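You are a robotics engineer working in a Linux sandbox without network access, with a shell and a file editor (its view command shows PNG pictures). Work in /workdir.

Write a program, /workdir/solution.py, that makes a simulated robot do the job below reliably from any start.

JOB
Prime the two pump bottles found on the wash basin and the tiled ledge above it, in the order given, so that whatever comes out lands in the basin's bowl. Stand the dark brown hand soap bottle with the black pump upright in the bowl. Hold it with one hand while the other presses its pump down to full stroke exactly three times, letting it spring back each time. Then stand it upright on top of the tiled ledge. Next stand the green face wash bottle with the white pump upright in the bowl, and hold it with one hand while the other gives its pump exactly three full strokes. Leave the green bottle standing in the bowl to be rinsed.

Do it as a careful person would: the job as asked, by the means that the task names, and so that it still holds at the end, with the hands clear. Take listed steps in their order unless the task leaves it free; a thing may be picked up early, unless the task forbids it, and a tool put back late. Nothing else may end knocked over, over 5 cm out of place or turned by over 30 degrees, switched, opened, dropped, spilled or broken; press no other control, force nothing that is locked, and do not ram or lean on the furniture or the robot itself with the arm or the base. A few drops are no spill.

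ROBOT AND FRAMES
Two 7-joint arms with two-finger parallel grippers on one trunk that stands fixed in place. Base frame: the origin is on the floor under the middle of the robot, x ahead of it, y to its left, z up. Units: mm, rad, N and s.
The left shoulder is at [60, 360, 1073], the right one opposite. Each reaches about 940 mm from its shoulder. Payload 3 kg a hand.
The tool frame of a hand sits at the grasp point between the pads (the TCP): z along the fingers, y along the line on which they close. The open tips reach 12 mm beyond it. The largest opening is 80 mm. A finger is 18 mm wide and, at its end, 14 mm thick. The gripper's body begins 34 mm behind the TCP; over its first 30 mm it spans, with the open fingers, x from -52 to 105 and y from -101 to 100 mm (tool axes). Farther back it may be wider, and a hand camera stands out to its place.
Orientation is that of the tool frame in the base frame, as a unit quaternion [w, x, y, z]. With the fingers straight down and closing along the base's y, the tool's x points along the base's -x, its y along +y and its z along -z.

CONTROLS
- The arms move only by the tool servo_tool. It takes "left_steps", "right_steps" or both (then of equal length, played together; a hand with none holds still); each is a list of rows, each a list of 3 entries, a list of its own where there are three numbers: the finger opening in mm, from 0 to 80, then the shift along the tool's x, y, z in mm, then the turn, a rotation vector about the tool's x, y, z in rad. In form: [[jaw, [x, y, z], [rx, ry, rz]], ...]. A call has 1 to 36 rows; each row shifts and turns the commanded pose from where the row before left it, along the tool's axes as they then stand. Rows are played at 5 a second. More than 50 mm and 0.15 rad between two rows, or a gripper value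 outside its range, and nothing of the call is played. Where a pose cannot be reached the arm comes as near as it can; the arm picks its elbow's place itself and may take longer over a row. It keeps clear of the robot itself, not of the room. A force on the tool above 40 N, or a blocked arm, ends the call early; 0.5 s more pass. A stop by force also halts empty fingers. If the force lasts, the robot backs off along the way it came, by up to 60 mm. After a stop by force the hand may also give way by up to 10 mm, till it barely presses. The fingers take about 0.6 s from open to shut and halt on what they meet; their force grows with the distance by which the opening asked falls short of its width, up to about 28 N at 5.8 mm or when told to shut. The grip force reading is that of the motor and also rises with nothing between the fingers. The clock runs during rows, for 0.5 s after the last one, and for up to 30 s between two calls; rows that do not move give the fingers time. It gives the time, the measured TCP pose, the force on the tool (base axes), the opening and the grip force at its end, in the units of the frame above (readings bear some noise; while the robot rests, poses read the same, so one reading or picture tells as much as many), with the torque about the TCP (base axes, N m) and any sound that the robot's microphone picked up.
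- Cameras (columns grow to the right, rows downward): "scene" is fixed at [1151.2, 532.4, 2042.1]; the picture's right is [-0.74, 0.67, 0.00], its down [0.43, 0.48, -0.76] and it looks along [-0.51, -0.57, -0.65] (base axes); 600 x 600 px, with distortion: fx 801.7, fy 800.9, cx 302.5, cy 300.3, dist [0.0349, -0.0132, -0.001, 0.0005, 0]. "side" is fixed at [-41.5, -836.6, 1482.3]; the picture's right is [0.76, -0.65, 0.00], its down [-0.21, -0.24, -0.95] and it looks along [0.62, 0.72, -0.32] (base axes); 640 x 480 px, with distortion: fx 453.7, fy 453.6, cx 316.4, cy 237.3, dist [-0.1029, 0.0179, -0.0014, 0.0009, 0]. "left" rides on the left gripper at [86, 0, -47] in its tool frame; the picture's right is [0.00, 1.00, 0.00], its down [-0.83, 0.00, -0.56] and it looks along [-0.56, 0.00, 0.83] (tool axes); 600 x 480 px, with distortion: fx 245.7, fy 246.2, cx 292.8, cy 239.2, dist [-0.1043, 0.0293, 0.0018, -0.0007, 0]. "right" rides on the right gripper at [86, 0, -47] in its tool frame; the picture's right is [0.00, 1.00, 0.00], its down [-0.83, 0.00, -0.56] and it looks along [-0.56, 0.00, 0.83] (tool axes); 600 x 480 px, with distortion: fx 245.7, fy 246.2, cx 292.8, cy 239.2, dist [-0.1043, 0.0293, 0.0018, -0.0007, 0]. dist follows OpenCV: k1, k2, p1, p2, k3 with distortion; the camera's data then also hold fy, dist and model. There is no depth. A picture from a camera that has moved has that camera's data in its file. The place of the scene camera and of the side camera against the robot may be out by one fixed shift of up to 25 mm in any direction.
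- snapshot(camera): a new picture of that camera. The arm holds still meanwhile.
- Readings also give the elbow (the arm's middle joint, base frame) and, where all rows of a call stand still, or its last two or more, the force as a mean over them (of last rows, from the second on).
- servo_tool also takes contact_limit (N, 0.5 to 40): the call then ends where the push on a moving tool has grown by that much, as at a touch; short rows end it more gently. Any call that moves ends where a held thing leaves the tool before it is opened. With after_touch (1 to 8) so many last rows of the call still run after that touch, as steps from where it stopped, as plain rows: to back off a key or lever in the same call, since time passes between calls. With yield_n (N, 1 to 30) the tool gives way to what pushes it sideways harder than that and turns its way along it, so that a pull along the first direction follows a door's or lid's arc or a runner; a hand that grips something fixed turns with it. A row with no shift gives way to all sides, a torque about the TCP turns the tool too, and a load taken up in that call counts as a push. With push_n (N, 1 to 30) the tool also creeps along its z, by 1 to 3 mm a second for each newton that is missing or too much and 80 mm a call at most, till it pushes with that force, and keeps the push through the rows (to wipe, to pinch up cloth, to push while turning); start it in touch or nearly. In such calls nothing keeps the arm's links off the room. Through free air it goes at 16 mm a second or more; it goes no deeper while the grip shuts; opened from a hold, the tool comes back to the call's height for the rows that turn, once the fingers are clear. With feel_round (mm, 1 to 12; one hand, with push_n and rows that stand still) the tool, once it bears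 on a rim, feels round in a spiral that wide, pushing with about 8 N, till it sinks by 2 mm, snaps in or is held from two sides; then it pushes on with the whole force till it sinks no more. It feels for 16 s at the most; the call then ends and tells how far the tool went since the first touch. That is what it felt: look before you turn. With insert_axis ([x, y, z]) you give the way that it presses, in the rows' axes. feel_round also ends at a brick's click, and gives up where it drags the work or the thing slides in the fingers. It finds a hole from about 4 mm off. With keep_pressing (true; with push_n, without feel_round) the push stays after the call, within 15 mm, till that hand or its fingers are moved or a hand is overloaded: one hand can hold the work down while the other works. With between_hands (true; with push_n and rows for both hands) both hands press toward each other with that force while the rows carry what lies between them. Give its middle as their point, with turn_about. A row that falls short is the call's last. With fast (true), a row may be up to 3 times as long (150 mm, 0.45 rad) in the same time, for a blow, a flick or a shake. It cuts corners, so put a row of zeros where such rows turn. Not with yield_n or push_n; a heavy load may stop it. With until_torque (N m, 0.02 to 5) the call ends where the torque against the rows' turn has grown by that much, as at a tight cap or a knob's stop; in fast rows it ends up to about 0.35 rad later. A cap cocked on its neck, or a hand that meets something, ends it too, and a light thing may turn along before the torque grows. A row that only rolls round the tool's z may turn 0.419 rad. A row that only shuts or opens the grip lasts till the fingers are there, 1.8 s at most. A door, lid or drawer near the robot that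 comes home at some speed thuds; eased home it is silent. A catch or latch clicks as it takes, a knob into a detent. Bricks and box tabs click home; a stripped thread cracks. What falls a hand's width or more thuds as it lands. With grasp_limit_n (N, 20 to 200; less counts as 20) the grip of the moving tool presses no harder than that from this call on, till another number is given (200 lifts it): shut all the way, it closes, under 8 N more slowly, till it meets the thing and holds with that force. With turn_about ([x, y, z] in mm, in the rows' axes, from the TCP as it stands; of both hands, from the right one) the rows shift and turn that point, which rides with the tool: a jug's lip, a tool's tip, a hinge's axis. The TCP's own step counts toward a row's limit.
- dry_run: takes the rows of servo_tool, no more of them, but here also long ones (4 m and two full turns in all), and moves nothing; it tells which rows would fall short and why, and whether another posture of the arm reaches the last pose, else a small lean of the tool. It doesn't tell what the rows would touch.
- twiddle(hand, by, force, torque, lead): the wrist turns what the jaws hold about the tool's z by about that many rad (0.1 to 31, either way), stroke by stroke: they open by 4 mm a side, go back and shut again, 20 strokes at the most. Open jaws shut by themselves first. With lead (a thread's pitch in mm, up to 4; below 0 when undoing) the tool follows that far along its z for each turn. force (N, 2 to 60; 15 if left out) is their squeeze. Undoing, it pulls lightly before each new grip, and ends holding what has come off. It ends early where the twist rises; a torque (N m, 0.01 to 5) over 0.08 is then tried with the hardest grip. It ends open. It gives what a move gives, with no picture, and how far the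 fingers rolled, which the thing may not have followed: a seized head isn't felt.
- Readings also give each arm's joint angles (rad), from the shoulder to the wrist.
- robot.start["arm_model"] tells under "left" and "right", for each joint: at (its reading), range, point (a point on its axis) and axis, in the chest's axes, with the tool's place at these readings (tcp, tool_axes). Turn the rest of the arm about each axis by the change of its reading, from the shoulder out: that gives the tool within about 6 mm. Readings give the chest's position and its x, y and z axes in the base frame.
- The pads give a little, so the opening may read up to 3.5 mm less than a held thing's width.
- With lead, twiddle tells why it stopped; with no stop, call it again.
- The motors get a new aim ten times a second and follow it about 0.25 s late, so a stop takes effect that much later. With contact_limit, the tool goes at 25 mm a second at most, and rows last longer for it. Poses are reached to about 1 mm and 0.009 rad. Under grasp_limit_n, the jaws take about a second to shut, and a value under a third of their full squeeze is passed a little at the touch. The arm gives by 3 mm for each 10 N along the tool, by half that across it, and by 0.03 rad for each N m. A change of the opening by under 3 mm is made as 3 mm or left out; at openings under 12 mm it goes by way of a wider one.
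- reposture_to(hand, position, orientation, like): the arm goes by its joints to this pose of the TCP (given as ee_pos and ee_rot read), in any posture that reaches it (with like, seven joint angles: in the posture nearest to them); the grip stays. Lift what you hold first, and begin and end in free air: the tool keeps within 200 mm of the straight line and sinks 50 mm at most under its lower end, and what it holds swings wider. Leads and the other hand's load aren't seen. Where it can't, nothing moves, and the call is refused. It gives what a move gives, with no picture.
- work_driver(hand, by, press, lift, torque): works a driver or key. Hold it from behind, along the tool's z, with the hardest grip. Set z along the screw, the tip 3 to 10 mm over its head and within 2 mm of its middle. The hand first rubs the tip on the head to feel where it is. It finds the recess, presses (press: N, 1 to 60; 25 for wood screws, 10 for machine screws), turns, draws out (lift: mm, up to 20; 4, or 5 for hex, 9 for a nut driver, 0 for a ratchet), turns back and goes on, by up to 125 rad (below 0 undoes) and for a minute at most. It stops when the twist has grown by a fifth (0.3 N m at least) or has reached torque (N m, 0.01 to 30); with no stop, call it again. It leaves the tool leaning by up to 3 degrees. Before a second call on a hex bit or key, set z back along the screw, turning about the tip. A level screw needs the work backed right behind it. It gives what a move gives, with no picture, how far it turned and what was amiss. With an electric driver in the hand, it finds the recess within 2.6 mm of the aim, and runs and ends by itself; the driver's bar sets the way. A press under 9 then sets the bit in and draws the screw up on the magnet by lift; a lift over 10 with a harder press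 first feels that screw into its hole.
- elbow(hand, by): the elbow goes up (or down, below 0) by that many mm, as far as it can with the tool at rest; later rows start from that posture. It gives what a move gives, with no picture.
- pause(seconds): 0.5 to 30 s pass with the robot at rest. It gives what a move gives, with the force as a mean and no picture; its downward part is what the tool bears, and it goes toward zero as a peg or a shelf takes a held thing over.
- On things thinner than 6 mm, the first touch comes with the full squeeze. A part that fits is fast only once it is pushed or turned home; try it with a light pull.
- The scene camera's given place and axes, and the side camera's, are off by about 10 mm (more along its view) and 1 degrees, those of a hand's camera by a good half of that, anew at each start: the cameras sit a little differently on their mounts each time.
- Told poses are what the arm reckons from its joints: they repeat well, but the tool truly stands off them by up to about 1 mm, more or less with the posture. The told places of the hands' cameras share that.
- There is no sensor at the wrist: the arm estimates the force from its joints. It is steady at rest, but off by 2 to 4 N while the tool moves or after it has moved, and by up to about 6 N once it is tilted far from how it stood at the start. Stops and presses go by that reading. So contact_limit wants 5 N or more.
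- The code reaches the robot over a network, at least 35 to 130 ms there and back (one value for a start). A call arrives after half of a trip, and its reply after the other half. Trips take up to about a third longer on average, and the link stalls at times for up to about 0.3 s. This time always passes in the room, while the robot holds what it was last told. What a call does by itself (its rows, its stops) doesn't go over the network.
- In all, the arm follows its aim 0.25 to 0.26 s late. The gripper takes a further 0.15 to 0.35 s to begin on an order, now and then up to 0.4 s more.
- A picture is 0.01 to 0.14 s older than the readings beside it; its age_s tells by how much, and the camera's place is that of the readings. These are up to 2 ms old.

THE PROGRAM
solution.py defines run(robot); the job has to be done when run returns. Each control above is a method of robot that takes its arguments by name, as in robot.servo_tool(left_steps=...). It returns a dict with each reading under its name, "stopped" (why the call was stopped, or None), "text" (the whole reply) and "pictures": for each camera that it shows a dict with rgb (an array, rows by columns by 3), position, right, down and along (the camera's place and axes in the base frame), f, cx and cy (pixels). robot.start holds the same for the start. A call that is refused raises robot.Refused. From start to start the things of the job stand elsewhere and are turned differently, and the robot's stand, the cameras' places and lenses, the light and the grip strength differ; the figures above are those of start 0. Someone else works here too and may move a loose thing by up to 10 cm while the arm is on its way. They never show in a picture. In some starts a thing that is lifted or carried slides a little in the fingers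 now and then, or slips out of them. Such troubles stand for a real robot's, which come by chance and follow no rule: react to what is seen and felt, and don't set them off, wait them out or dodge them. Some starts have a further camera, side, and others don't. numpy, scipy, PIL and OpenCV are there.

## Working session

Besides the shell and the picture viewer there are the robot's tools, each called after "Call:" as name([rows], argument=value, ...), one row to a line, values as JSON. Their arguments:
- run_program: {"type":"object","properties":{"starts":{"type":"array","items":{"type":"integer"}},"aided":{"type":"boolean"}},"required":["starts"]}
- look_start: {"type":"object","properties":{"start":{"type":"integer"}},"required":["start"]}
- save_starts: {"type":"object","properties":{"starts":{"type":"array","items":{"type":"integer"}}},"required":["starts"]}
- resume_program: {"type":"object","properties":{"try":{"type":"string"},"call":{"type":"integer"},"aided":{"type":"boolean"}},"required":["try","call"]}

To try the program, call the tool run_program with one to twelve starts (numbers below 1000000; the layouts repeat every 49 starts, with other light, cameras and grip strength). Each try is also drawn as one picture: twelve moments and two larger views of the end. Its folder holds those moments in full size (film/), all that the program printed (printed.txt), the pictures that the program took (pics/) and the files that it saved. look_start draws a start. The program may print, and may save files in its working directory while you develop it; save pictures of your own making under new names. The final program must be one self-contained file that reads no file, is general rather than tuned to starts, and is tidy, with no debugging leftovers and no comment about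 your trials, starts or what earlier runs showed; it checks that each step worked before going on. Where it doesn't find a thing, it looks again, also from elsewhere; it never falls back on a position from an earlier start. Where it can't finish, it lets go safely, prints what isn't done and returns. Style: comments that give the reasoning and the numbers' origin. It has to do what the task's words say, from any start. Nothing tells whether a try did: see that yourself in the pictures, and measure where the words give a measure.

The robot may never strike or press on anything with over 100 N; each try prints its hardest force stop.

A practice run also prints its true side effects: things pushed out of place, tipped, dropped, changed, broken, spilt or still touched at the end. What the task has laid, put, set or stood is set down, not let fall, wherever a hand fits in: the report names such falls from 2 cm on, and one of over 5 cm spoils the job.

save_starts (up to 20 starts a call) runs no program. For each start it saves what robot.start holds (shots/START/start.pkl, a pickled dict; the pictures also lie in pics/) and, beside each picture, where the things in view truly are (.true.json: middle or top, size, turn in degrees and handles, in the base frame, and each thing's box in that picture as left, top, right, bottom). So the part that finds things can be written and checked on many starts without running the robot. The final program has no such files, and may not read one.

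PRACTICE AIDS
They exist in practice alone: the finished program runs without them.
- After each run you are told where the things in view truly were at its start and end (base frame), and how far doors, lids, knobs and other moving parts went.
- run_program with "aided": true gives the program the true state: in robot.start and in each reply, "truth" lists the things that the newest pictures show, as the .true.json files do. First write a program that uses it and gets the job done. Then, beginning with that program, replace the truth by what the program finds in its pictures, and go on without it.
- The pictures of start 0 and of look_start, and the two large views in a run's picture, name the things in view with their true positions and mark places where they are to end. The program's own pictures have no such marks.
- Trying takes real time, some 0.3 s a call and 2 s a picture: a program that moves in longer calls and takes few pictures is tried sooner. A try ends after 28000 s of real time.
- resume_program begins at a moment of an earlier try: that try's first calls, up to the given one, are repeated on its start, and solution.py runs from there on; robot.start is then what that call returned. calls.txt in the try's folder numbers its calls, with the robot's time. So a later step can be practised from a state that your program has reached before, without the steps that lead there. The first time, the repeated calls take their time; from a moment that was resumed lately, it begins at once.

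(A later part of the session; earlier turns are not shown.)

```bash
cd /workdir && cat src/1_base.py src/2_world.py
```

```text
"""Prime two pump bottles in a wash basin with a two-armed robot.

The program finds the basin and the bottles in its pictures, and plans every
move against a model of the arms and of the fittings round the basin.  Each
bottle is stood in the bowl and let go, then held by its collar with one hand,
nozzle pointing away from that hand, while the other hand presses the pump.

Units are mm, rad and N.  Poses are 4 x 4 matrices in the base frame unless a
name or comment says otherwise.  Two more frames are used:
  room:   origin on the floor under the middle of the bowl, u towards the wall,
          v to the left along it, z up;
  bottle: origin in the middle of its foot, x along its nozzle, z up.
"""
from collections import namedtuple
from contextlib import suppress

import cv2
import numpy as np
from scipy.ndimage import map_coordinates
from scipy.optimize import least_squares, minimize
from scipy.spatial.transform import Rotation

HANDS = ("left", "right")
OTHER = {"left": "right", "right": "left"}
UP = np.array([0.0, 0.0, 1.0])
inv, norm, rad = np.linalg.inv, np.linalg.norm, np.radians


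class Setback(Exception):
    """A step went wrong in a way that a fresh look and a new plan may mend."""


class GiveUp(Exception):
    """The job can't be finished safely."""


# ---------------------------------------------------------------- geometry

def rot(axis, angle):
    """Rotation matrices about axis 0, 1 or 2, for any array of angles."""
    angle = np.asarray(angle, float)
    i, j = (axis + 1) % 3, (axis + 2) % 3
    R = np.zeros(angle.shape + (3, 3))
    R[..., axis, axis] = 1
    R[..., i, i] = R[..., j, j] = np.cos(angle)
    R[..., j, i] = np.sin(angle)
    R[..., i, j] = -R[..., j, i]
    return R


def pose(R=np.eye(3), p=(0, 0, 0)):
    R, p = np.asarray(R, float), np.asarray(p, float)
    T = np.zeros(np.broadcast_shapes(R.shape[:-2], p.shape[:-1]) + (4, 4))
    T[..., :3, :3], T[..., :3, 3], T[..., 3, 3] = R, p, 1
    return T


def shifted(T, by):
    return pose(p=by) @ T


def backed(T, mm):
    """The tool pose T drawn back along its fingers."""
    return T @ pose(p=(0, 0, -mm))


def apply(T, points):
    """Points (n, 3) moved by one pose, or by each of a stack of poses."""
    offset = T[..., None, :3, 3] if T.ndim > 2 else T[:3, 3]
    return np.asarray(points, float) @ np.swapaxes(T[..., :3, :3], -1, -2) + offset


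def unit(v):
    v = np.asarray(v, float)
    return v / norm(v, axis=-1, keepdims=True)


def wrap(angle):
    return (angle + np.pi) % (2 * np.pi) - np.pi


def heading(T):
    return np.arctan2(T[..., 1, 0], T[..., 0, 0])


def turn_between(A, B):
    """Rotation vector, in base axes, that takes pose A to pose B by less than half a turn."""
    R = B[..., :3, :3] @ np.swapaxes(A[..., :3, :3], -1, -2)
    axis = np.stack([R[..., 2, 1] - R[..., 1, 2], R[..., 0, 2] - R[..., 2, 0], R[..., 1, 0] - R[..., 0, 1]], -1)
    length = norm(axis, axis=-1, keepdims=True) + 1e-12
    return axis / length * np.arctan2(length, np.trace(R, axis1=-2, axis2=-1)[..., None] - 1)


def span(A, B):
    """Length of the way between two poses; a turn of 1 rad counts as 250 mm."""
    return max(norm(B[:3, 3] - A[:3, 3]), 250 * norm(turn_between(A, B)))


def between(A, B, count):
    """count evenly spaced poses on the straight way from A (left out) to B."""
    turn = Rotation.from_rotvec(turn_between(A, B) / count).as_matrix()
    shift, poses = (B[..., :3, 3] - A[..., :3, 3]) / count, [A]
    for _ in range(count):
        poses.append(pose(turn @ poses[-1][..., :3, :3], poses[-1][..., :3, 3] + shift))
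    return poses[1:]


def combos(*values):
    """Every combination of the values, as one flat array for each."""
    return [a.ravel() for a in np.meshgrid(*values, indexing="ij")]


def ring(radius, z, count):
    a = np.arange(count) * 2 * np.pi / count
    return np.c_[radius * np.cos(a), radius * np.sin(a), np.full(count, z)]


# -------------------------------------------------------------- kinematics
# Link lengths and joint ranges are those of robot.start["arm_model"], written as
# modified Denavit-Hartenberg rows (a, d, alpha) for the right arm.  The left arm
# is its mirror image at the same joint readings.

LINKS = [pose(rot(0, rad(alpha))) @ pose(p=(a, 0, d)) for a, d, alpha in
         [(0, 333, 0), (0, 0, -90), (0, 316, 90), (82.5, 0, 90), (-82.5, 384, -90), (0, 0, 90), (88, 0, 90)]]
FLANGE = pose(rot(2, 0.75 * np.pi), (0, 0, 207))
FOOT = pose(p=(60, -360, 740))
SHOULDER = (FOOT @ LINKS[0])[:3, 3]
MIRROR = np.diag([1.0, -1, 1, 1])
Q_SIGN = np.array([1.0, 1, 1, -1, 1, -1, 1])
Q_ZERO = np.array([0, 0, 0, 0, 0, np.pi, np.pi / 4])
# The elbow is straight at 0.47 rad, so that is taken as its lower end.
Q_LOW = np.array([-2.86, -1.72, -2.86, 0.47, -2.86, -0.57, -3.64])
Q_HIGH = np.array([2.86, 1.72, 2.86, 3.03, 2.86, 3.12, 2.07])
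JOINT_ROOM = 0.17       # plans keep this far from the ends, since the arm may stray from the foreseen posture


def frames(hand, q):
    """Poses (n, 9, 4, 4) of the foot, the seven links and the tool."""
    angles = np.atleast_2d(q) * Q_SIGN + Q_ZERO
    F = np.empty((len(angles), 9, 4, 4))
    F[:, 0] = FOOT
    for i in range(7):
        F[:, i + 1] = F[:, i] @ LINKS[i] @ pose(rot(2, angles[:, i]))
    F[:, 8] = F[:, 7] @ FLANGE
    if hand == "left":
        F = MIRROR @ F
        F[:, 8] = F[:, 8] @ MIRROR
    return F


def tool_pose(hand, q):
    return frames(hand, q)[0, 8]


def joint_room(q):
    return np.minimum(q - Q_LOW, Q_HIGH - q).min(-1)


def postures(hand, T, rng, samples=24):
    """Joint readings that reach the tool poses T (n, 4, 4), and the index of each one's pose.

    With the last joint fixed the arm has a closed solution: the wrist's distance from
    the shoulder gives the elbow, its direction the joints 5 and 6, the rest the shoulder.
    """
    if hand == "left":
        T = MIRROR @ T @ MIRROR
    spread = (np.arange(samples) + rng.random((len(T), 1))) / samples
    t7 = Q_LOW[6] + spread * (Q_HIGH[6] - Q_LOW[6]) + Q_ZERO[6]
    wrist = T[:, None] @ inv(FLANGE) @ pose(rot(2, -t7)) @ inv(LINKS[6])
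    d = np.einsum("...ji,...j->...i", wrist[..., :3, :3], SHOULDER - wrist[..., :3, 3])
    x, y, z = np.moveaxis(d, -1, 0)
    upper, fore, offset = 316, 384, 82.5
    a, b = np.hypot(upper, offset), np.hypot(fore, offset)
    found = []
    with np.errstate(invalid="ignore", divide="ignore"):
        t4 = -(np.arctan2(offset, upper) + np.arctan2(offset, fore)
               + np.arccos(((d * d).sum(-1) - a * a - b * b) / (2 * a * b)))
        across = offset - offset * np.cos(t4) - upper * np.sin(t4)
        lean = np.arcsin((offset * np.sin(t4) - upper * np.cos(t4) - fore) / np.hypot(x, y))
        for t6 in (lean, np.pi - lean):
            t6 = (t6 - np.arctan2(y, x) + 1) % (2 * np.pi) - 1
            t5 = np.arctan2(z / across, (np.cos(t6) * x - np.sin(t6) * y) / across)
            R = wrist[..., :3, :3]
            for link, angle in ((5, t6), (4, t5), (3, t4)):
                R = R @ rot(2, -angle) @ LINKS[link][:3, :3].T
            for k in (1, -1):
                angles = [np.arctan2(k * R[..., 1, 2], k * R[..., 0, 2]), k * np.arccos(R[..., 2, 2]),
                          np.arctan2(k * R[..., 2, 1], -k * R[..., 2, 0]), t4, t5, t6, t7]
                found.append((np.stack(angles, -1) - Q_ZERO) * Q_SIGN)
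    Q = np.concatenate(found, 1)
    usable = joint_room(Q) > JOINT_ROOM
    return Q[usable], np.nonzero(usable)[0]


def jacobian(q):
    """The right tool's poses, and its motion (n, 7, 6) for each joint; 300 mm count as 1 rad."""
    F = frames("right", q)
    axes = F[:, 1:8, :3, 2] * Q_SIGN[:, None]
    return F[:, 8], np.concatenate([np.cross(axes, F[:, 8:, :3, 3] - F[:, 1:8, :3, 3]) / 300, axes], 2)


def least_change(J, motion):
    return (J @ np.linalg.solve(np.swapaxes(J, 1, 2) @ J + 1e-4 * np.eye(6), motion[..., None]))[..., 0]


def follow(hand, q, way, counts):
    """Foresee the joints while servo_tool takes the tool straight from pose to pose of way.

    servo_tool makes the least joint change for each bit of the way; this does the same in
    counts steps to a leg, by the midpoint rule.  It takes n start postures and n poses for each
    leg.  Returns the joints (n, steps, 7) and, for each start, the least room to a joint's end,
    which is below 0 where the arm can't follow.
    """
    if hand == "left":
        way = [MIRROR @ T @ MIRROR for T in way]
    q = np.array(np.broadcast_to(q, (len(way[0]), 7)))
    last, track, room = frames("right", q)[:, 8], [q], np.full(len(q), np.inf)
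    for goal, count in zip(way, counts):
        for T in between(last, goal, count):
            q, live = q.copy(), np.nonzero(room > 0)[0]
            if len(live):
                here, J = jacobian(q[live])
                miss = np.c_[(T[live, :3, 3] - here[:, :3, 3]) / 300, turn_between(here, T[live])]
                first = least_change(J, miss)
                step = least_change(jacobian(q[live] + first / 2)[1], miss)
                q[live] += step
                # Near a singular posture the two guesses differ, or the joints have to race.
                wild = (norm(step - first, axis=1) > 0.12) | (norm(step, axis=1) > 5 * norm(miss, axis=1) + 0.02)
                room[live] = np.minimum(room[live], np.where(wild, -1, joint_room(q[live])))
            track.append(q)
        last = goal
    return np.stack(track, 1), room

# ------------------------------------------------------- shapes and clearance
# The robot and the bottles are covered with balls (x, y, z, radius), the fittings with
# boxes and upright posts.  Sizes were measured in close pictures, the bowl's by touch.

# Balls in the links' frames, some 8 mm larger than the links.
LINK_BALLS = {
    0: [(0, 0, 70, 85), (-80, 0, 50, 85)],
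    1: [(0, -75, 0, 62), (0, -20, 0, 64), (0, 0, -130, 68)],
    2: [(0, 0, 20, 64), (0, 0, 75, 62), (0, -80, 15, 66), (0, -155, 0, 66)],
    3: [(0, 0, -85, 66), (40, 25, -30, 64), (82, 58, 0, 62), (82, 10, 0, 63)],
    4: [(0, 0, 10, 63), (0, 0, 58, 62), (-45, 40, 25, 64), (-82, 85, 0, 66)],
    5: [(0, 0, -220, 65), (0, 45, -180, 56), (0, 75, -140, 44), (0, 85, -100, 42), (0, 90, -55, 46),
        (0, 82, 0, 57), (0, 35, 0, 57)],
    6: [(0, 0, 5, 56), (45, 10, 5, 56), (88, 42, 0, 54), (88, 5, 0, 53), (88, -28, 0, 52)],
    7: [(0, 0, 72, 51), (42, 42, 83, 36)]}
ARM_LINK = np.array([link for link, balls in LINK_BALLS.items() for _ in balls])
ARM_BALLS = np.array([ball for balls in LINK_BALLS.values() for ball in balls], float)
# The gripper's body tapers to a palm 32 mm thick; then its camera, the camera's stalk,
# and the box on the other side.
PALM_BALLS = np.array(
    [(x, y, -45.5, 12) for x in (-5, 5) for y in np.linspace(-89, 89, 16)]
    + [(0, y, -64, 24) for y in np.linspace(-78, 78, 9)]
    + [(0, y, -88, 33 - abs(y) / 9) for y in np.linspace(-78, 78, 7)]
    + [(0, y, -110, 24) for y in (-75, 75)]
    + [(92, 0, -66, 23), (68, 0, -79, 11), (50, 0, -86, 11), (-38, 0, -55, 21), (-38, 0, -72, 21)])
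# One finger, with y counted from the face of its pad.
FINGER_BALLS = np.array([(-3, 7, 5, 7), (3, 7, 5, 7), (-3, 7, -3, 7), (3, 7, -3, 7), (-3, 12, -12, 8),
                         (3, 12, -12, 8), (0, 15, -21, 11), (0, 15, -30, 11.5)])


def hand_balls(jaw):
    finger = FINGER_BALLS + (0, jaw / 2, 0, 0)
    return np.r_[PALM_BALLS, finger, finger * (1, -1, 1, 1)]


def moved(T, balls):
    centres = apply(T, balls[:, :3])
    return np.concatenate([centres, np.broadcast_to(balls[:, 3:], centres.shape[:-1] + (1,))], -1)


def arm_balls(F):
    links = F[:, ARM_LINK, :3]
    centres = np.einsum("nsij,sj->nsi", links[..., :3], ARM_BALLS[:, :3]) + links[..., 3]
    return np.concatenate([centres, np.broadcast_to(ARM_BALLS[:, 3:], centres.shape[:-1] + (1,))], -1)


def robot_balls(hand, q, jaw):
    F = frames(hand, q)
    return np.concatenate([arm_balls(F), moved(F[:, 8], hand_balls(jaw))], 1)


def ball_gap(A, B):
    """Least gap between each set of balls in A (n, a, 4) and the balls B (b, 4) or (n, b, 4)."""
    A, B = A.astype("f4"), B.astype("f4")
    a, b = A[..., :3], B[..., :3]
    square = (a * a).sum(-1)[..., None] + (b * b).sum(-1)[..., None, :] - 2 * a @ np.swapaxes(b, -1, -2)
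    return ((np.sqrt(np.abs(square)) - B[..., None, :, 3]).min(-1) - A[..., 3]).min(-1)


def box(u0, u1, v0, v1, z0, z1):
    """A solid is its middle, its half sizes and the radius by which its plan is rounded out."""
    return (u0 + u1) / 2, (v0 + v1) / 2, (z0 + z1) / 2, (u1 - u0) / 2, (v1 - v0) / 2, (z1 - z0) / 2, 0


def post(u, v, radius, z0, z1):
    return u, v, (z0 + z1) / 2, 0, 0, (z1 - z0) / 2, radius


def solid_gap(centres, radii, solids):
    """Least gap between each set of balls (n, a) and the solids."""
    centres, solids = centres.astype("f4"), solids.astype("f4")
    u, v, z = (np.maximum(np.abs(centres[..., i, None] - solids[:, i]) - solids[:, 3 + i], 0) for i in range(3))
    flat = np.maximum(np.sqrt(u * u + v * v) - solids[:, 6], 0)
    return (np.sqrt((flat * flat + z * z).min(-1)) - radii).min(-1)


BOWL_Z, DECK_Z, LEDGE_Z = 766.5, 880.0, 1195.0      # the three levels on which bottles stand
WALL_U = 290.0                                      # the tiled wall, and the ledge's front edge
DRAIN = np.array([35.0, 0.0])
FITTINGS = np.array([
    box(WALL_U, 900, -1150, 412, 0, LEDGE_Z), box(495, 900, -2000, 2000, 0, 2500),
    box(455, 900, -300, 330, 1270, 2100),           # mirror
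    box(290, 900, 360, 1600, 1270, 2200),           # wall cabinet with its handles
    box(-290, 900, 470, 2000, 0, 895), box(20, 900, 510, 2000, 0, 1170),    # counter, things on it
    box(-150, 900, -1500, -1000, 0, 2500),          # shower curtain
    box(275, 900, -740, -480, 900, 1150),           # flush plate
    # The basin: its floor, and its sloping sides as two steps, the upper one being rim and deck.
    box(-197, 290, -300, 300, 600, BOWL_Z),
    box(-197, -110, -300, 300, 600, 820), box(105, 290, -300, 300, 600, 820),
    box(-197, 290, -300, -165, 600, 820), box(-197, 290, 165, 300, 600, 820),
    box(-197, -145, -300, 300, 600, DECK_Z), box(135, 290, -300, 300, 600, DECK_Z),
    box(-197, 290, -300, -230, 600, DECK_Z), box(-197, 290, 230, 300, 600, DECK_Z),
    # The tap's body, spout and lever, and the plug on the deck.
    post(238, 12, 23, 880, 1015), box(125, 238, -6, 30, 932, 963), box(150, 238, -2, 26, 1005, 1018),
    post(240, 245, 28, 880, 910),
    # What stands at the ledge's two ends: spray bottle, boxes, basket and plaster box.
    post(436, -269, 17, 1195, 1293), box(400, 500, -432, -322, 1195, 1305),
    box(325, 500, -1150, -535, 1195, 1420), box(330, 400, 290, 405, 1195, 1270)])
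# In the base frame: the robot's own table and mast, and the room behind it, which no camera shows.
ROBOT_STAND = np.array([box(-200, 165, -480, 480, 680, 740), box(-175, -65, -55, 55, 740, 1750),
                        box(-2000, -330, -2000, 2000, 0, 2500)])


class Bottle:
    """Shape of one pump bottle, in the bottle frame, and where it was last seen."""

    STROKE = 11.0

    def __init__(self, name, half_axes, long_axis, shoulder, collar, top, nozzle):
        self.name, self.half_axes, self.long_axis = name, half_axes, long_axis
        self.shoulder, self.collar, self.top, self.nozzle = shoulder, collar, top, nozzle
        self.pose, self.doubts, self.seen_by = None, None, []
        (long, short), (low, high, neck) = half_axes, collar
        oval = rot(2, long_axis)
        columns = [oval @ (x, 0, 0) for x in {long - short, short - long}]
        self.body_balls = np.array(
            [(*(c + (0, 0, z)), short) for c in columns for z in np.linspace(short, low + 1 - short, 5)]
            + [(*(oval @ (p * (long - 8, short - 8, 1))), 8) for p in ring(1, 8, 8)]
            + [(0, 0, (low + high) / 2, neck)])
        self.pump_balls = np.array(
            [(0, 0, top - 9, 9)] + [(*p, 5.5) for p in ring(neck - 6.5, top - 5, 6)]
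            + [(f * nozzle, 0, top - drop, 4.5) for f, drop in ((0.45, 4), (0.6, 4), (0.76, 5), (0.92, 9))])
        self.balls = np.r_[self.body_balls, self.pump_balls]


def the_bottles():
    """collar is its lower edge, upper edge and radius; nozzle is its reach from the axis."""
    return (Bottle("hand soap", half_axes=(34, 24.5), long_axis=rad(-28), shoulder=94,
                   collar=(121, 138, 13.3), top=168, nozzle=42),
            Bottle("face wash", half_axes=(32, 32), long_axis=0, shoulder=87,
                   collar=(113, 131, 14.5), top=160, nozzle=39))


class Obstacles:
    """The fittings, at the room's pose, and some balls: bottles and an arm that stands still."""

    def __init__(self, room, *balls):
        self.room, self.to_room = room, inv(room)
        self.balls = np.concatenate([np.array([[0, 0, 0, 1.0]]), *balls])

    def plus(self, *balls):
        return Obstacles(self.room, self.balls, *balls)

    def gap(self, balls):
        """Least gap for each set of balls (n, a, 4); in batches, which keeps the arrays small."""
        gaps = [np.empty(0)]
        for i in range(0, len(balls), 64):
            B = balls[i:i + 64]
            centres, radii = B[..., :3], B[..., 3]
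            gaps.append(np.minimum.reduce([solid_gap(centres @ self.to_room[:3, :3].T + self.to_room[:3, 3], radii, FITTINGS),
                                           solid_gap(centres, radii, ROBOT_STAND), ball_gap(B, self.balls)]))
        return np.concatenate(gaps)

    def hand_gap(self, T, jaw):
        return self.gap(moved(T, hand_balls(jaw)))

    def arm_gap(self, hand, q, load=None):
        """Gap of the links to the obstacles, and of wrist, gripper and load to their own arm."""
        F = frames(hand, q)
        arm = arm_balls(F)
        front = [arm[:, ARM_LINK >= 6], moved(F[:, 8], PALM_BALLS[32:])]
        if load is not None:
            front.append(moved(F[:, 8], load))
        own = ball_gap(np.concatenate(front, 1), arm[:, ARM_LINK <= 3])
        return np.minimum(self.gap(arm[:, ARM_LINK >= 2]), own)

    def whole_gap(self, hand, q, jaw):
        return np.minimum(self.arm_gap(hand, q), self.hand_gap(frames(hand, q)[:, 8], jaw))
```

```bash
cd /workdir && cat src/6_job.py
```

```text
# ------------------------------------------------------------------ the job

class Job:
    """Works in rounds: park the arms, see where the bottles stand, make the next move or the strokes."""

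    STROKES = 3
    ROUNDS = 20         # five do the job; the rest are for setbacks
    FULL_PUSH = 30.0    # N; a pump takes 25 N at most, and the arm stops itself at 40 N
    GIVE = 0.3          # mm by which the arm gives for each N along the tool

    def __init__(self, robot):
        self.arms = Arms(robot)
        self.eyes = Eyes(self.arms)
        self.bottles = the_bottles()
        self.plan, self.rng = None, np.random.default_rng(0)
        self.way_out = {hand: [] for hand in HANDS}     # poses that lead back to free air
        self.strokes = {bottle: 0 for bottle in self.bottles}
        self.unseen = list(self.bottles)

    def others(self, bottle):
        return [other for other in self.bottles if other is not bottle]

    # Going there and back.

    def travel(self, hand, way, obstacles, then=()):
        """Go through free air, checking after every two legs that the rest, and what follows then, still fits."""
        for i in range(0, len(way), 2):
            self.arms.glide(hand, way[i:i + 2], step=TRAVEL_STEP)
            rest = way[i + 2:] + list(then)
            if rest and not self.plan.arm_fits(hand, rest, obstacles):
                raise Setback(f"the {hand} arm strays from the posture that was foreseen")

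    def go_to_stage(self, hand, visit, bottles, then=()):
        self.arms.jaw[hand] = float(visit.jaw)
        self.travel(hand, list(visit.way[:-2]), self.plan.around(hand, bottles), [*visit.way[-2:], *then])
        print('  stage', hand, 'off %.2f' % np.abs(self.arms.joints(hand) - visit.track[sum(Planner.TRAVEL)]).max(), 'merit %.0f' % visit.merit)  # DEV

    def park(self, hand):
        way, self.way_out[hand] = self.way_out[hand], []
        if way:
            self.arms.glide(hand, way)
        self.arms.jaw[hand] = 80.0
        obstacles = self.plan.around(hand, self.bottles)
        for _ in range(4):
            if np.abs(self.arms.joints(hand) - PARKED).max() < 0.35:
                return
            way = self.plan.homeward(hand, obstacles)
            if way is None: print('  no way home', hand, self.arms.joints(hand))  # DEV
            if way is not None:
                self.travel(hand, way, obstacles)
        if norm(self.arms.tool(hand)[:3, 3] - tool_pose(hand, PARKED)[:3, 3]) > 50:
            raise Setback(f"the {hand} arm finds no way back")

    def park_both(self):
        """An arm that can't get out yet may be able to once the other has."""
        try:
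            self.park("left")
        finally:
            self.park("right")

    # Looking.

    def learn_room(self, views):
        """Fit the room to the views and, if that works, look for the bottles in them afresh."""
        if not self.eyes.find_room(views):
            return False
        self.plan = Planner(self.eyes.room, self.arms.joints, self.rng)
        for bottle in self.bottles:
            bottle.pose = None
            self.eyes.find(bottle, views[:len(self.eyes.first_views)])
        return True

    def look_around(self):
        """The first pictures are good enough to park by; those from the parking places make the fit exact."""
        views = self.eyes.first_views
        if self.learn_room(views):
            self.park_both()
        else:
            # The arms start in free air, and the parking places lie over the robot itself.
            for hand in HANDS:
                self.arms.glide(hand, [shifted(self.arms.tool(hand), 80 * UP), tool_pose(hand, PARKED)])
        if not self.learn_room(views + self.eyes.views()) and self.plan is None:
            raise GiveUp("the wash basin wasn't found")

    def survey(self):
        """Find the bottles with the arms parked, and any that is missing from other places as well."""
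        views = self.eyes.views()
        self.unseen = [bottle for bottle in self.bottles if not self.eyes.find(bottle, views)]
        for hand in 2 * HANDS:
            lookout = self.unseen and self.plan.lookout(hand)
            if lookout:
                self.go_to_stage(hand, lookout, [])
                near = self.eyes.views(hand)
                self.unseen = [bottle for bottle in self.unseen
                               if not (self.eyes.find(bottle, near + views) or self.eyes.find(bottle, near))]
                self.park(hand)

    # Taking hold and carrying.

    def take_hold(self, hand, visit, bottle, width, then=()):
        """Bring the open hand round the bottle, looking on the way, and shut it.  Returns the aim's correction."""
        arms, eyes, planned, target = self.arms, self.eyes, bottle.pose, visit.way[-1]
        gone = Setback(f"the {bottle.name} bottle doesn't stand as it seemed to")
        self.go_to_stage(hand, visit, self.others(bottle), then)
        if eyes.follow(bottle, eyes.views(hand, *sorted(set(bottle.seen_by) - set(HANDS)))) is False:
            raise gone
        self.way_out[hand] = [visit.way[-3]]
        # At the second stop the fingertips are level with the near side of the collar.
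        for short in (STAND_OFF, 28):
            arms.glide(hand, [backed(target, short)])
            seen = eyes.follow(bottle, eyes.views(hand))
            self.way_out[hand] = [backed(target, STAND_OFF), visit.way[-3]]
            shift = bottle.pose[:3, 3] - planned[:3, 3]
            target = shifted(visit.way[-1], shift)
            if not (seen and norm(shift) < 12 and abs(wrap(heading(bottle.pose) - heading(planned))) < rad(17)
                    and self.plan.grip_fits(hand, target, visit.jaw, self.bottles)):
                raise gone
        arms.glide(hand, [target], step=8)
        arms.set_jaw(hand, 0)
        print('  grip', hand, visit.jaw, arms.opening(hand), arms.readings[hand + '_grasp_force'], arms.readings[hand + '_wrist_force'], shift)  # DEV
        if not width - 4 < arms.opening(hand) < width + 4:
            arms.set_jaw(hand, visit.jaw)
            raise Setback(f"the fingers missed the {bottle.name} bottle")
        return shift

    def set_down(self, hand, end, jaw):
        """Lower the bottle till it stands and let go, leaving the open hand at the pose end.

        A bottle that has slid stands sooner.  Since the force is only an estimate, a touch
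        that comes early has to come twice at the same height.
        """
        arms, height = self.arms, np.inf
        arms.glide(hand, [shifted(end, LIFT * UP)], step=8)
        for _ in range(6):
            touched = arms.try_glide(hand, [shifted(end, -8 * UP)], step=2.5, contact_limit=6)
            last, height = height, arms.tool(hand)[2, 3] - end[2, 3]
            print('  down', touched and touched[:20], '%.1f' % height, arms.opening(hand))  # DEV
            if not (touched and arms.holds(hand)):
                break
            if height < 4 or abs(last - height) < 1.5:
                arms.set_jaw(hand, jaw)
                if height > 4:
                    arms.try_glide(hand, [end], step=4, contact_limit=6)
                return
        raise Setback("the bottle wasn't felt to stand")

    def put_back(self, hand, way, start, jaw):
        """After a mishap, stand the bottle where it came from or, failing that, on what is straight below."""
        arms = self.arms
        try:
            if arms.holds(hand):
                arms.glide(hand, way, step=12)
                return self.set_down(hand, start, jaw)
        except Setback:
            if arms.holds(hand):
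                arms.try_glide(hand, [shifted(arms.tool(hand), (BOWL_Z - LEDGE_Z - 100) * UP)], step=4, contact_limit=6)
                arms.set_jaw(hand, 80)
        # The bottle is loose somewhere under the fingers, so they leave it upward.
        above = shifted(arms.tool(hand), 20 * UP)
        self.way_out[hand] = [above, backed(above, STAND_OFF)]

    def move(self, bottle, transfer):
        arms, hand, jaw = self.arms, transfer.hand, transfer.visit.jaw
        shift = self.take_hold(hand, transfer.visit, bottle, transfer.width, transfer.carry + transfer.away)
        start, grip, (lift, via, over, end) = arms.tool(hand), arms.opening(hand), transfer.carry
        way_back = [shifted(lift, shift)]
        try:
            arms.glide(hand, way_back, step=8)
            print('  lifted', arms.opening(hand))  # DEV
            # The pump's head is 3 mm slimmer than the collar, and a shoulder tapers.
            if abs(arms.opening(hand) - grip) > 2:
                raise Setback(f"the {bottle.name} bottle slid in the fingers")
            for T in (via, over):
                arms.glide(hand, [T], step=16)
                way_back.insert(0, T)
            self.set_down(hand, end, jaw)
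        except Setback:
            self.put_back(hand, way_back, start, jaw)
            raise
        place = end @ inv(transfer.tool)
        bottle.pose = pose(rot(2, heading(end @ inv(start) @ bottle.pose)), place[:3, 3])
        self.way_out[hand] = transfer.away[1:]
        arms.glide(hand, transfer.away[:1], step=12)
        if not self.eyes.follow(bottle, self.eyes.views(hand)):
            raise Setback(f"the {bottle.name} bottle doesn't stand where it was put")

    def bring(self, bottle, places, merits):
        """Stand the bottle at one of the places or, failing that, where it is easier to take."""
        others = self.others(bottle)
        transfer = self.plan.transfer(bottle, places, merits, others)
        if transfer is None:
            print('  SPARE')  # DEV
            transfer = self.plan.transfer(bottle, *self.plan.spare_places(bottle, others), others)
        if transfer is None:
            raise Setback(f"no way was found to take the {bottle.name} bottle")
        print('-- move', bottle.name, transfer.hand, 'm%.0f' % transfer.merit, DESC(self.plan.room, transfer.visit.way[-1]), DESC(self.plan.room, transfer.carry[-1]), self.arms.readings['t'])  # DEV
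        self.move(bottle, transfer)

    # Pumping.

    def stroke(self, hand, bottom):
        """Press the pump to its stop, which the tool should meet at the pose bottom, and let it spring back.

        The stop is reached when the tool sinks no more though it is told to, or pushes harder than
        any pump resists.  The steps are small enough to stay under the arm's force limit.
        """
        arms, free, full = self.arms, self.arms.lift_force(hand), False
        try:
            # The pump's spring takes some 15 N, for which the arm gives by about 5 mm.
            overloaded = arms.try_glide(hand, [shifted(bottom, -5 * UP)], step=3)
            height = arms.tool(hand)[2, 3] - bottom[2, 3]
            while not (full or overloaded) and height > -5:
                step = np.clip(self.GIVE * (self.FULL_PUSH + 2 - (arms.lift_force(hand) - free)), 1, 2.5)
                overloaded = arms.try_glide(hand, [shifted(arms.tool(hand), -step * UP)], step=2)
                last, height = height, arms.tool(hand)[2, 3] - bottom[2, 3]
                push = arms.lift_force(hand) - free
                print('    push %.1f %.1f' % (push, height), overloaded or '', end='')  # DEV
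                full = push > self.FULL_PUSH or (push > 15 and last - height < step / 6)
            print()  # DEV
        finally:
            arms.try_glide(hand, [shifted(bottom, (Bottle.STROKE + 8 + self.GIVE * self.FULL_PUSH) * UP)], step=4)
            arms.call("pause", seconds=1)
        return bool(full or overloaded) and abs(height) < 5

    def prime(self, bottle, priming):
        arms, holder, presser = self.arms, priming.hand, OTHER[priming.hand]
        print('-- prime', holder, 'm%.0f' % priming.merit, DESC(self.plan.room, priming.hold.way[-1]), DESC(self.plan.room, priming.press.way[-1]), self.arms.readings['t'])  # DEV
        shift = self.take_hold(holder, priming.hold, bottle, 2 * bottle.collar[2])
        try:
            stage, above, bottom = priming.press.way[-3:]
            bottom = shifted(bottom, shift)
            self.go_to_stage(presser, priming.press, self.others(bottle))
            self.way_out[presser] = [above, stage]
            arms.glide(presser, [above])
            arms.glide(presser, [shifted(bottom, (Bottle.STROKE + 8) * UP)], step=8)
            while not self.primed(bottle):
                if not arms.holds(holder):
                    raise Setback(f"the {bottle.name} bottle is no longer held")
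                if not self.stroke(presser, bottom):
                    raise Setback("the pump wasn't felt to reach its stop")
                self.strokes[bottle] += 1
        finally:
            try:
                self.park(presser)
            finally:
                arms.set_jaw(holder, priming.hold.jaw)

    # The steps.

    def where(self, bottle):
        """The bottle's place in the room frame; nan if it has never been seen."""
        return np.full(3, np.nan) if bottle.pose is None else apply(inv(self.plan.room), bottle.pose[:3, 3])

    def primed(self, bottle):
        return self.strokes[bottle] == self.STROKES

    def in_bowl(self, bottle):
        return abs(self.where(bottle)[2] - BOWL_Z) < 10

    def on_ledge(self, bottle):
        u, _, z = self.where(bottle)
        return abs(z - LEDGE_Z) < 10 and u > WALL_U + bottle.half_axes[0]

    def to_bowl(self, bottle):
        self.bring(bottle, *self.plan.bowl_places(bottle, self.others(bottle)))

    def to_ledge(self, bottle):
        self.bring(bottle, *self.plan.ledge_places(self.others(bottle)))

    def to_primed(self, bottle):
        """Prime the bottle if it stands with its nozzle over the bowl's floor, within both hands' reach."""
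        u, v, _ = self.where(bottle)
        ready = self.in_bowl(bottle) and abs(u) < 65 and abs(v) < 115
        primings = self.plan.primings(bottle, bottle.pose, self.others(bottle)) if ready else []
        if primings:
            self.prime(bottle, primings[0])
        else:
            self.to_bowl(bottle)

    def undone(self):
        """What is still to do, in its order: the bottle, the move that gets on with it, and its name."""
        soap, wash = self.bottles
        steps = [(soap, self.primed, self.to_primed, "prime the hand soap in the bowl"),
                 (soap, self.on_ledge, self.to_ledge, "stand the hand soap on the ledge"),
                 (wash, self.primed, self.to_primed, "prime the face wash in the bowl"),
                 (wash, self.in_bowl, self.to_bowl, "leave the face wash standing in the bowl")]
        return [(bottle, move, name) for bottle, done, move, name in steps if not done(bottle)]

    def do(self):
        for _ in range(self.ROUNDS):
            try:
                if self.plan is None:
                    self.look_around()
                self.park_both()
                self.survey()
                if not self.undone():
                    return
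                bottle, move, _ = self.undone()[0]
                if bottle in self.unseen:
                    raise GiveUp(f"the {bottle.name} bottle isn't seen standing anywhere")
                move(bottle)
            except Setback as setback:
                print(f"Setback: {setback}")
        raise GiveUp("there were too many setbacks")


def run(robot):
    job = Job(robot)
    try:
        job.do()
    except GiveUp as reason:
        # Every move ends with open fingers, whatever befalls it, so only the arms are left to clear.
        print(f"Giving up: {reason}.")
        if job.plan is not None:
            with suppress(Setback):
                job.park_both()
    for _, _, name in job.undone():
        print(f"Not done: {name}.")
    for bottle in job.unseen:
        print(f"The {bottle.name} bottle wasn't seen standing at the end.")
```

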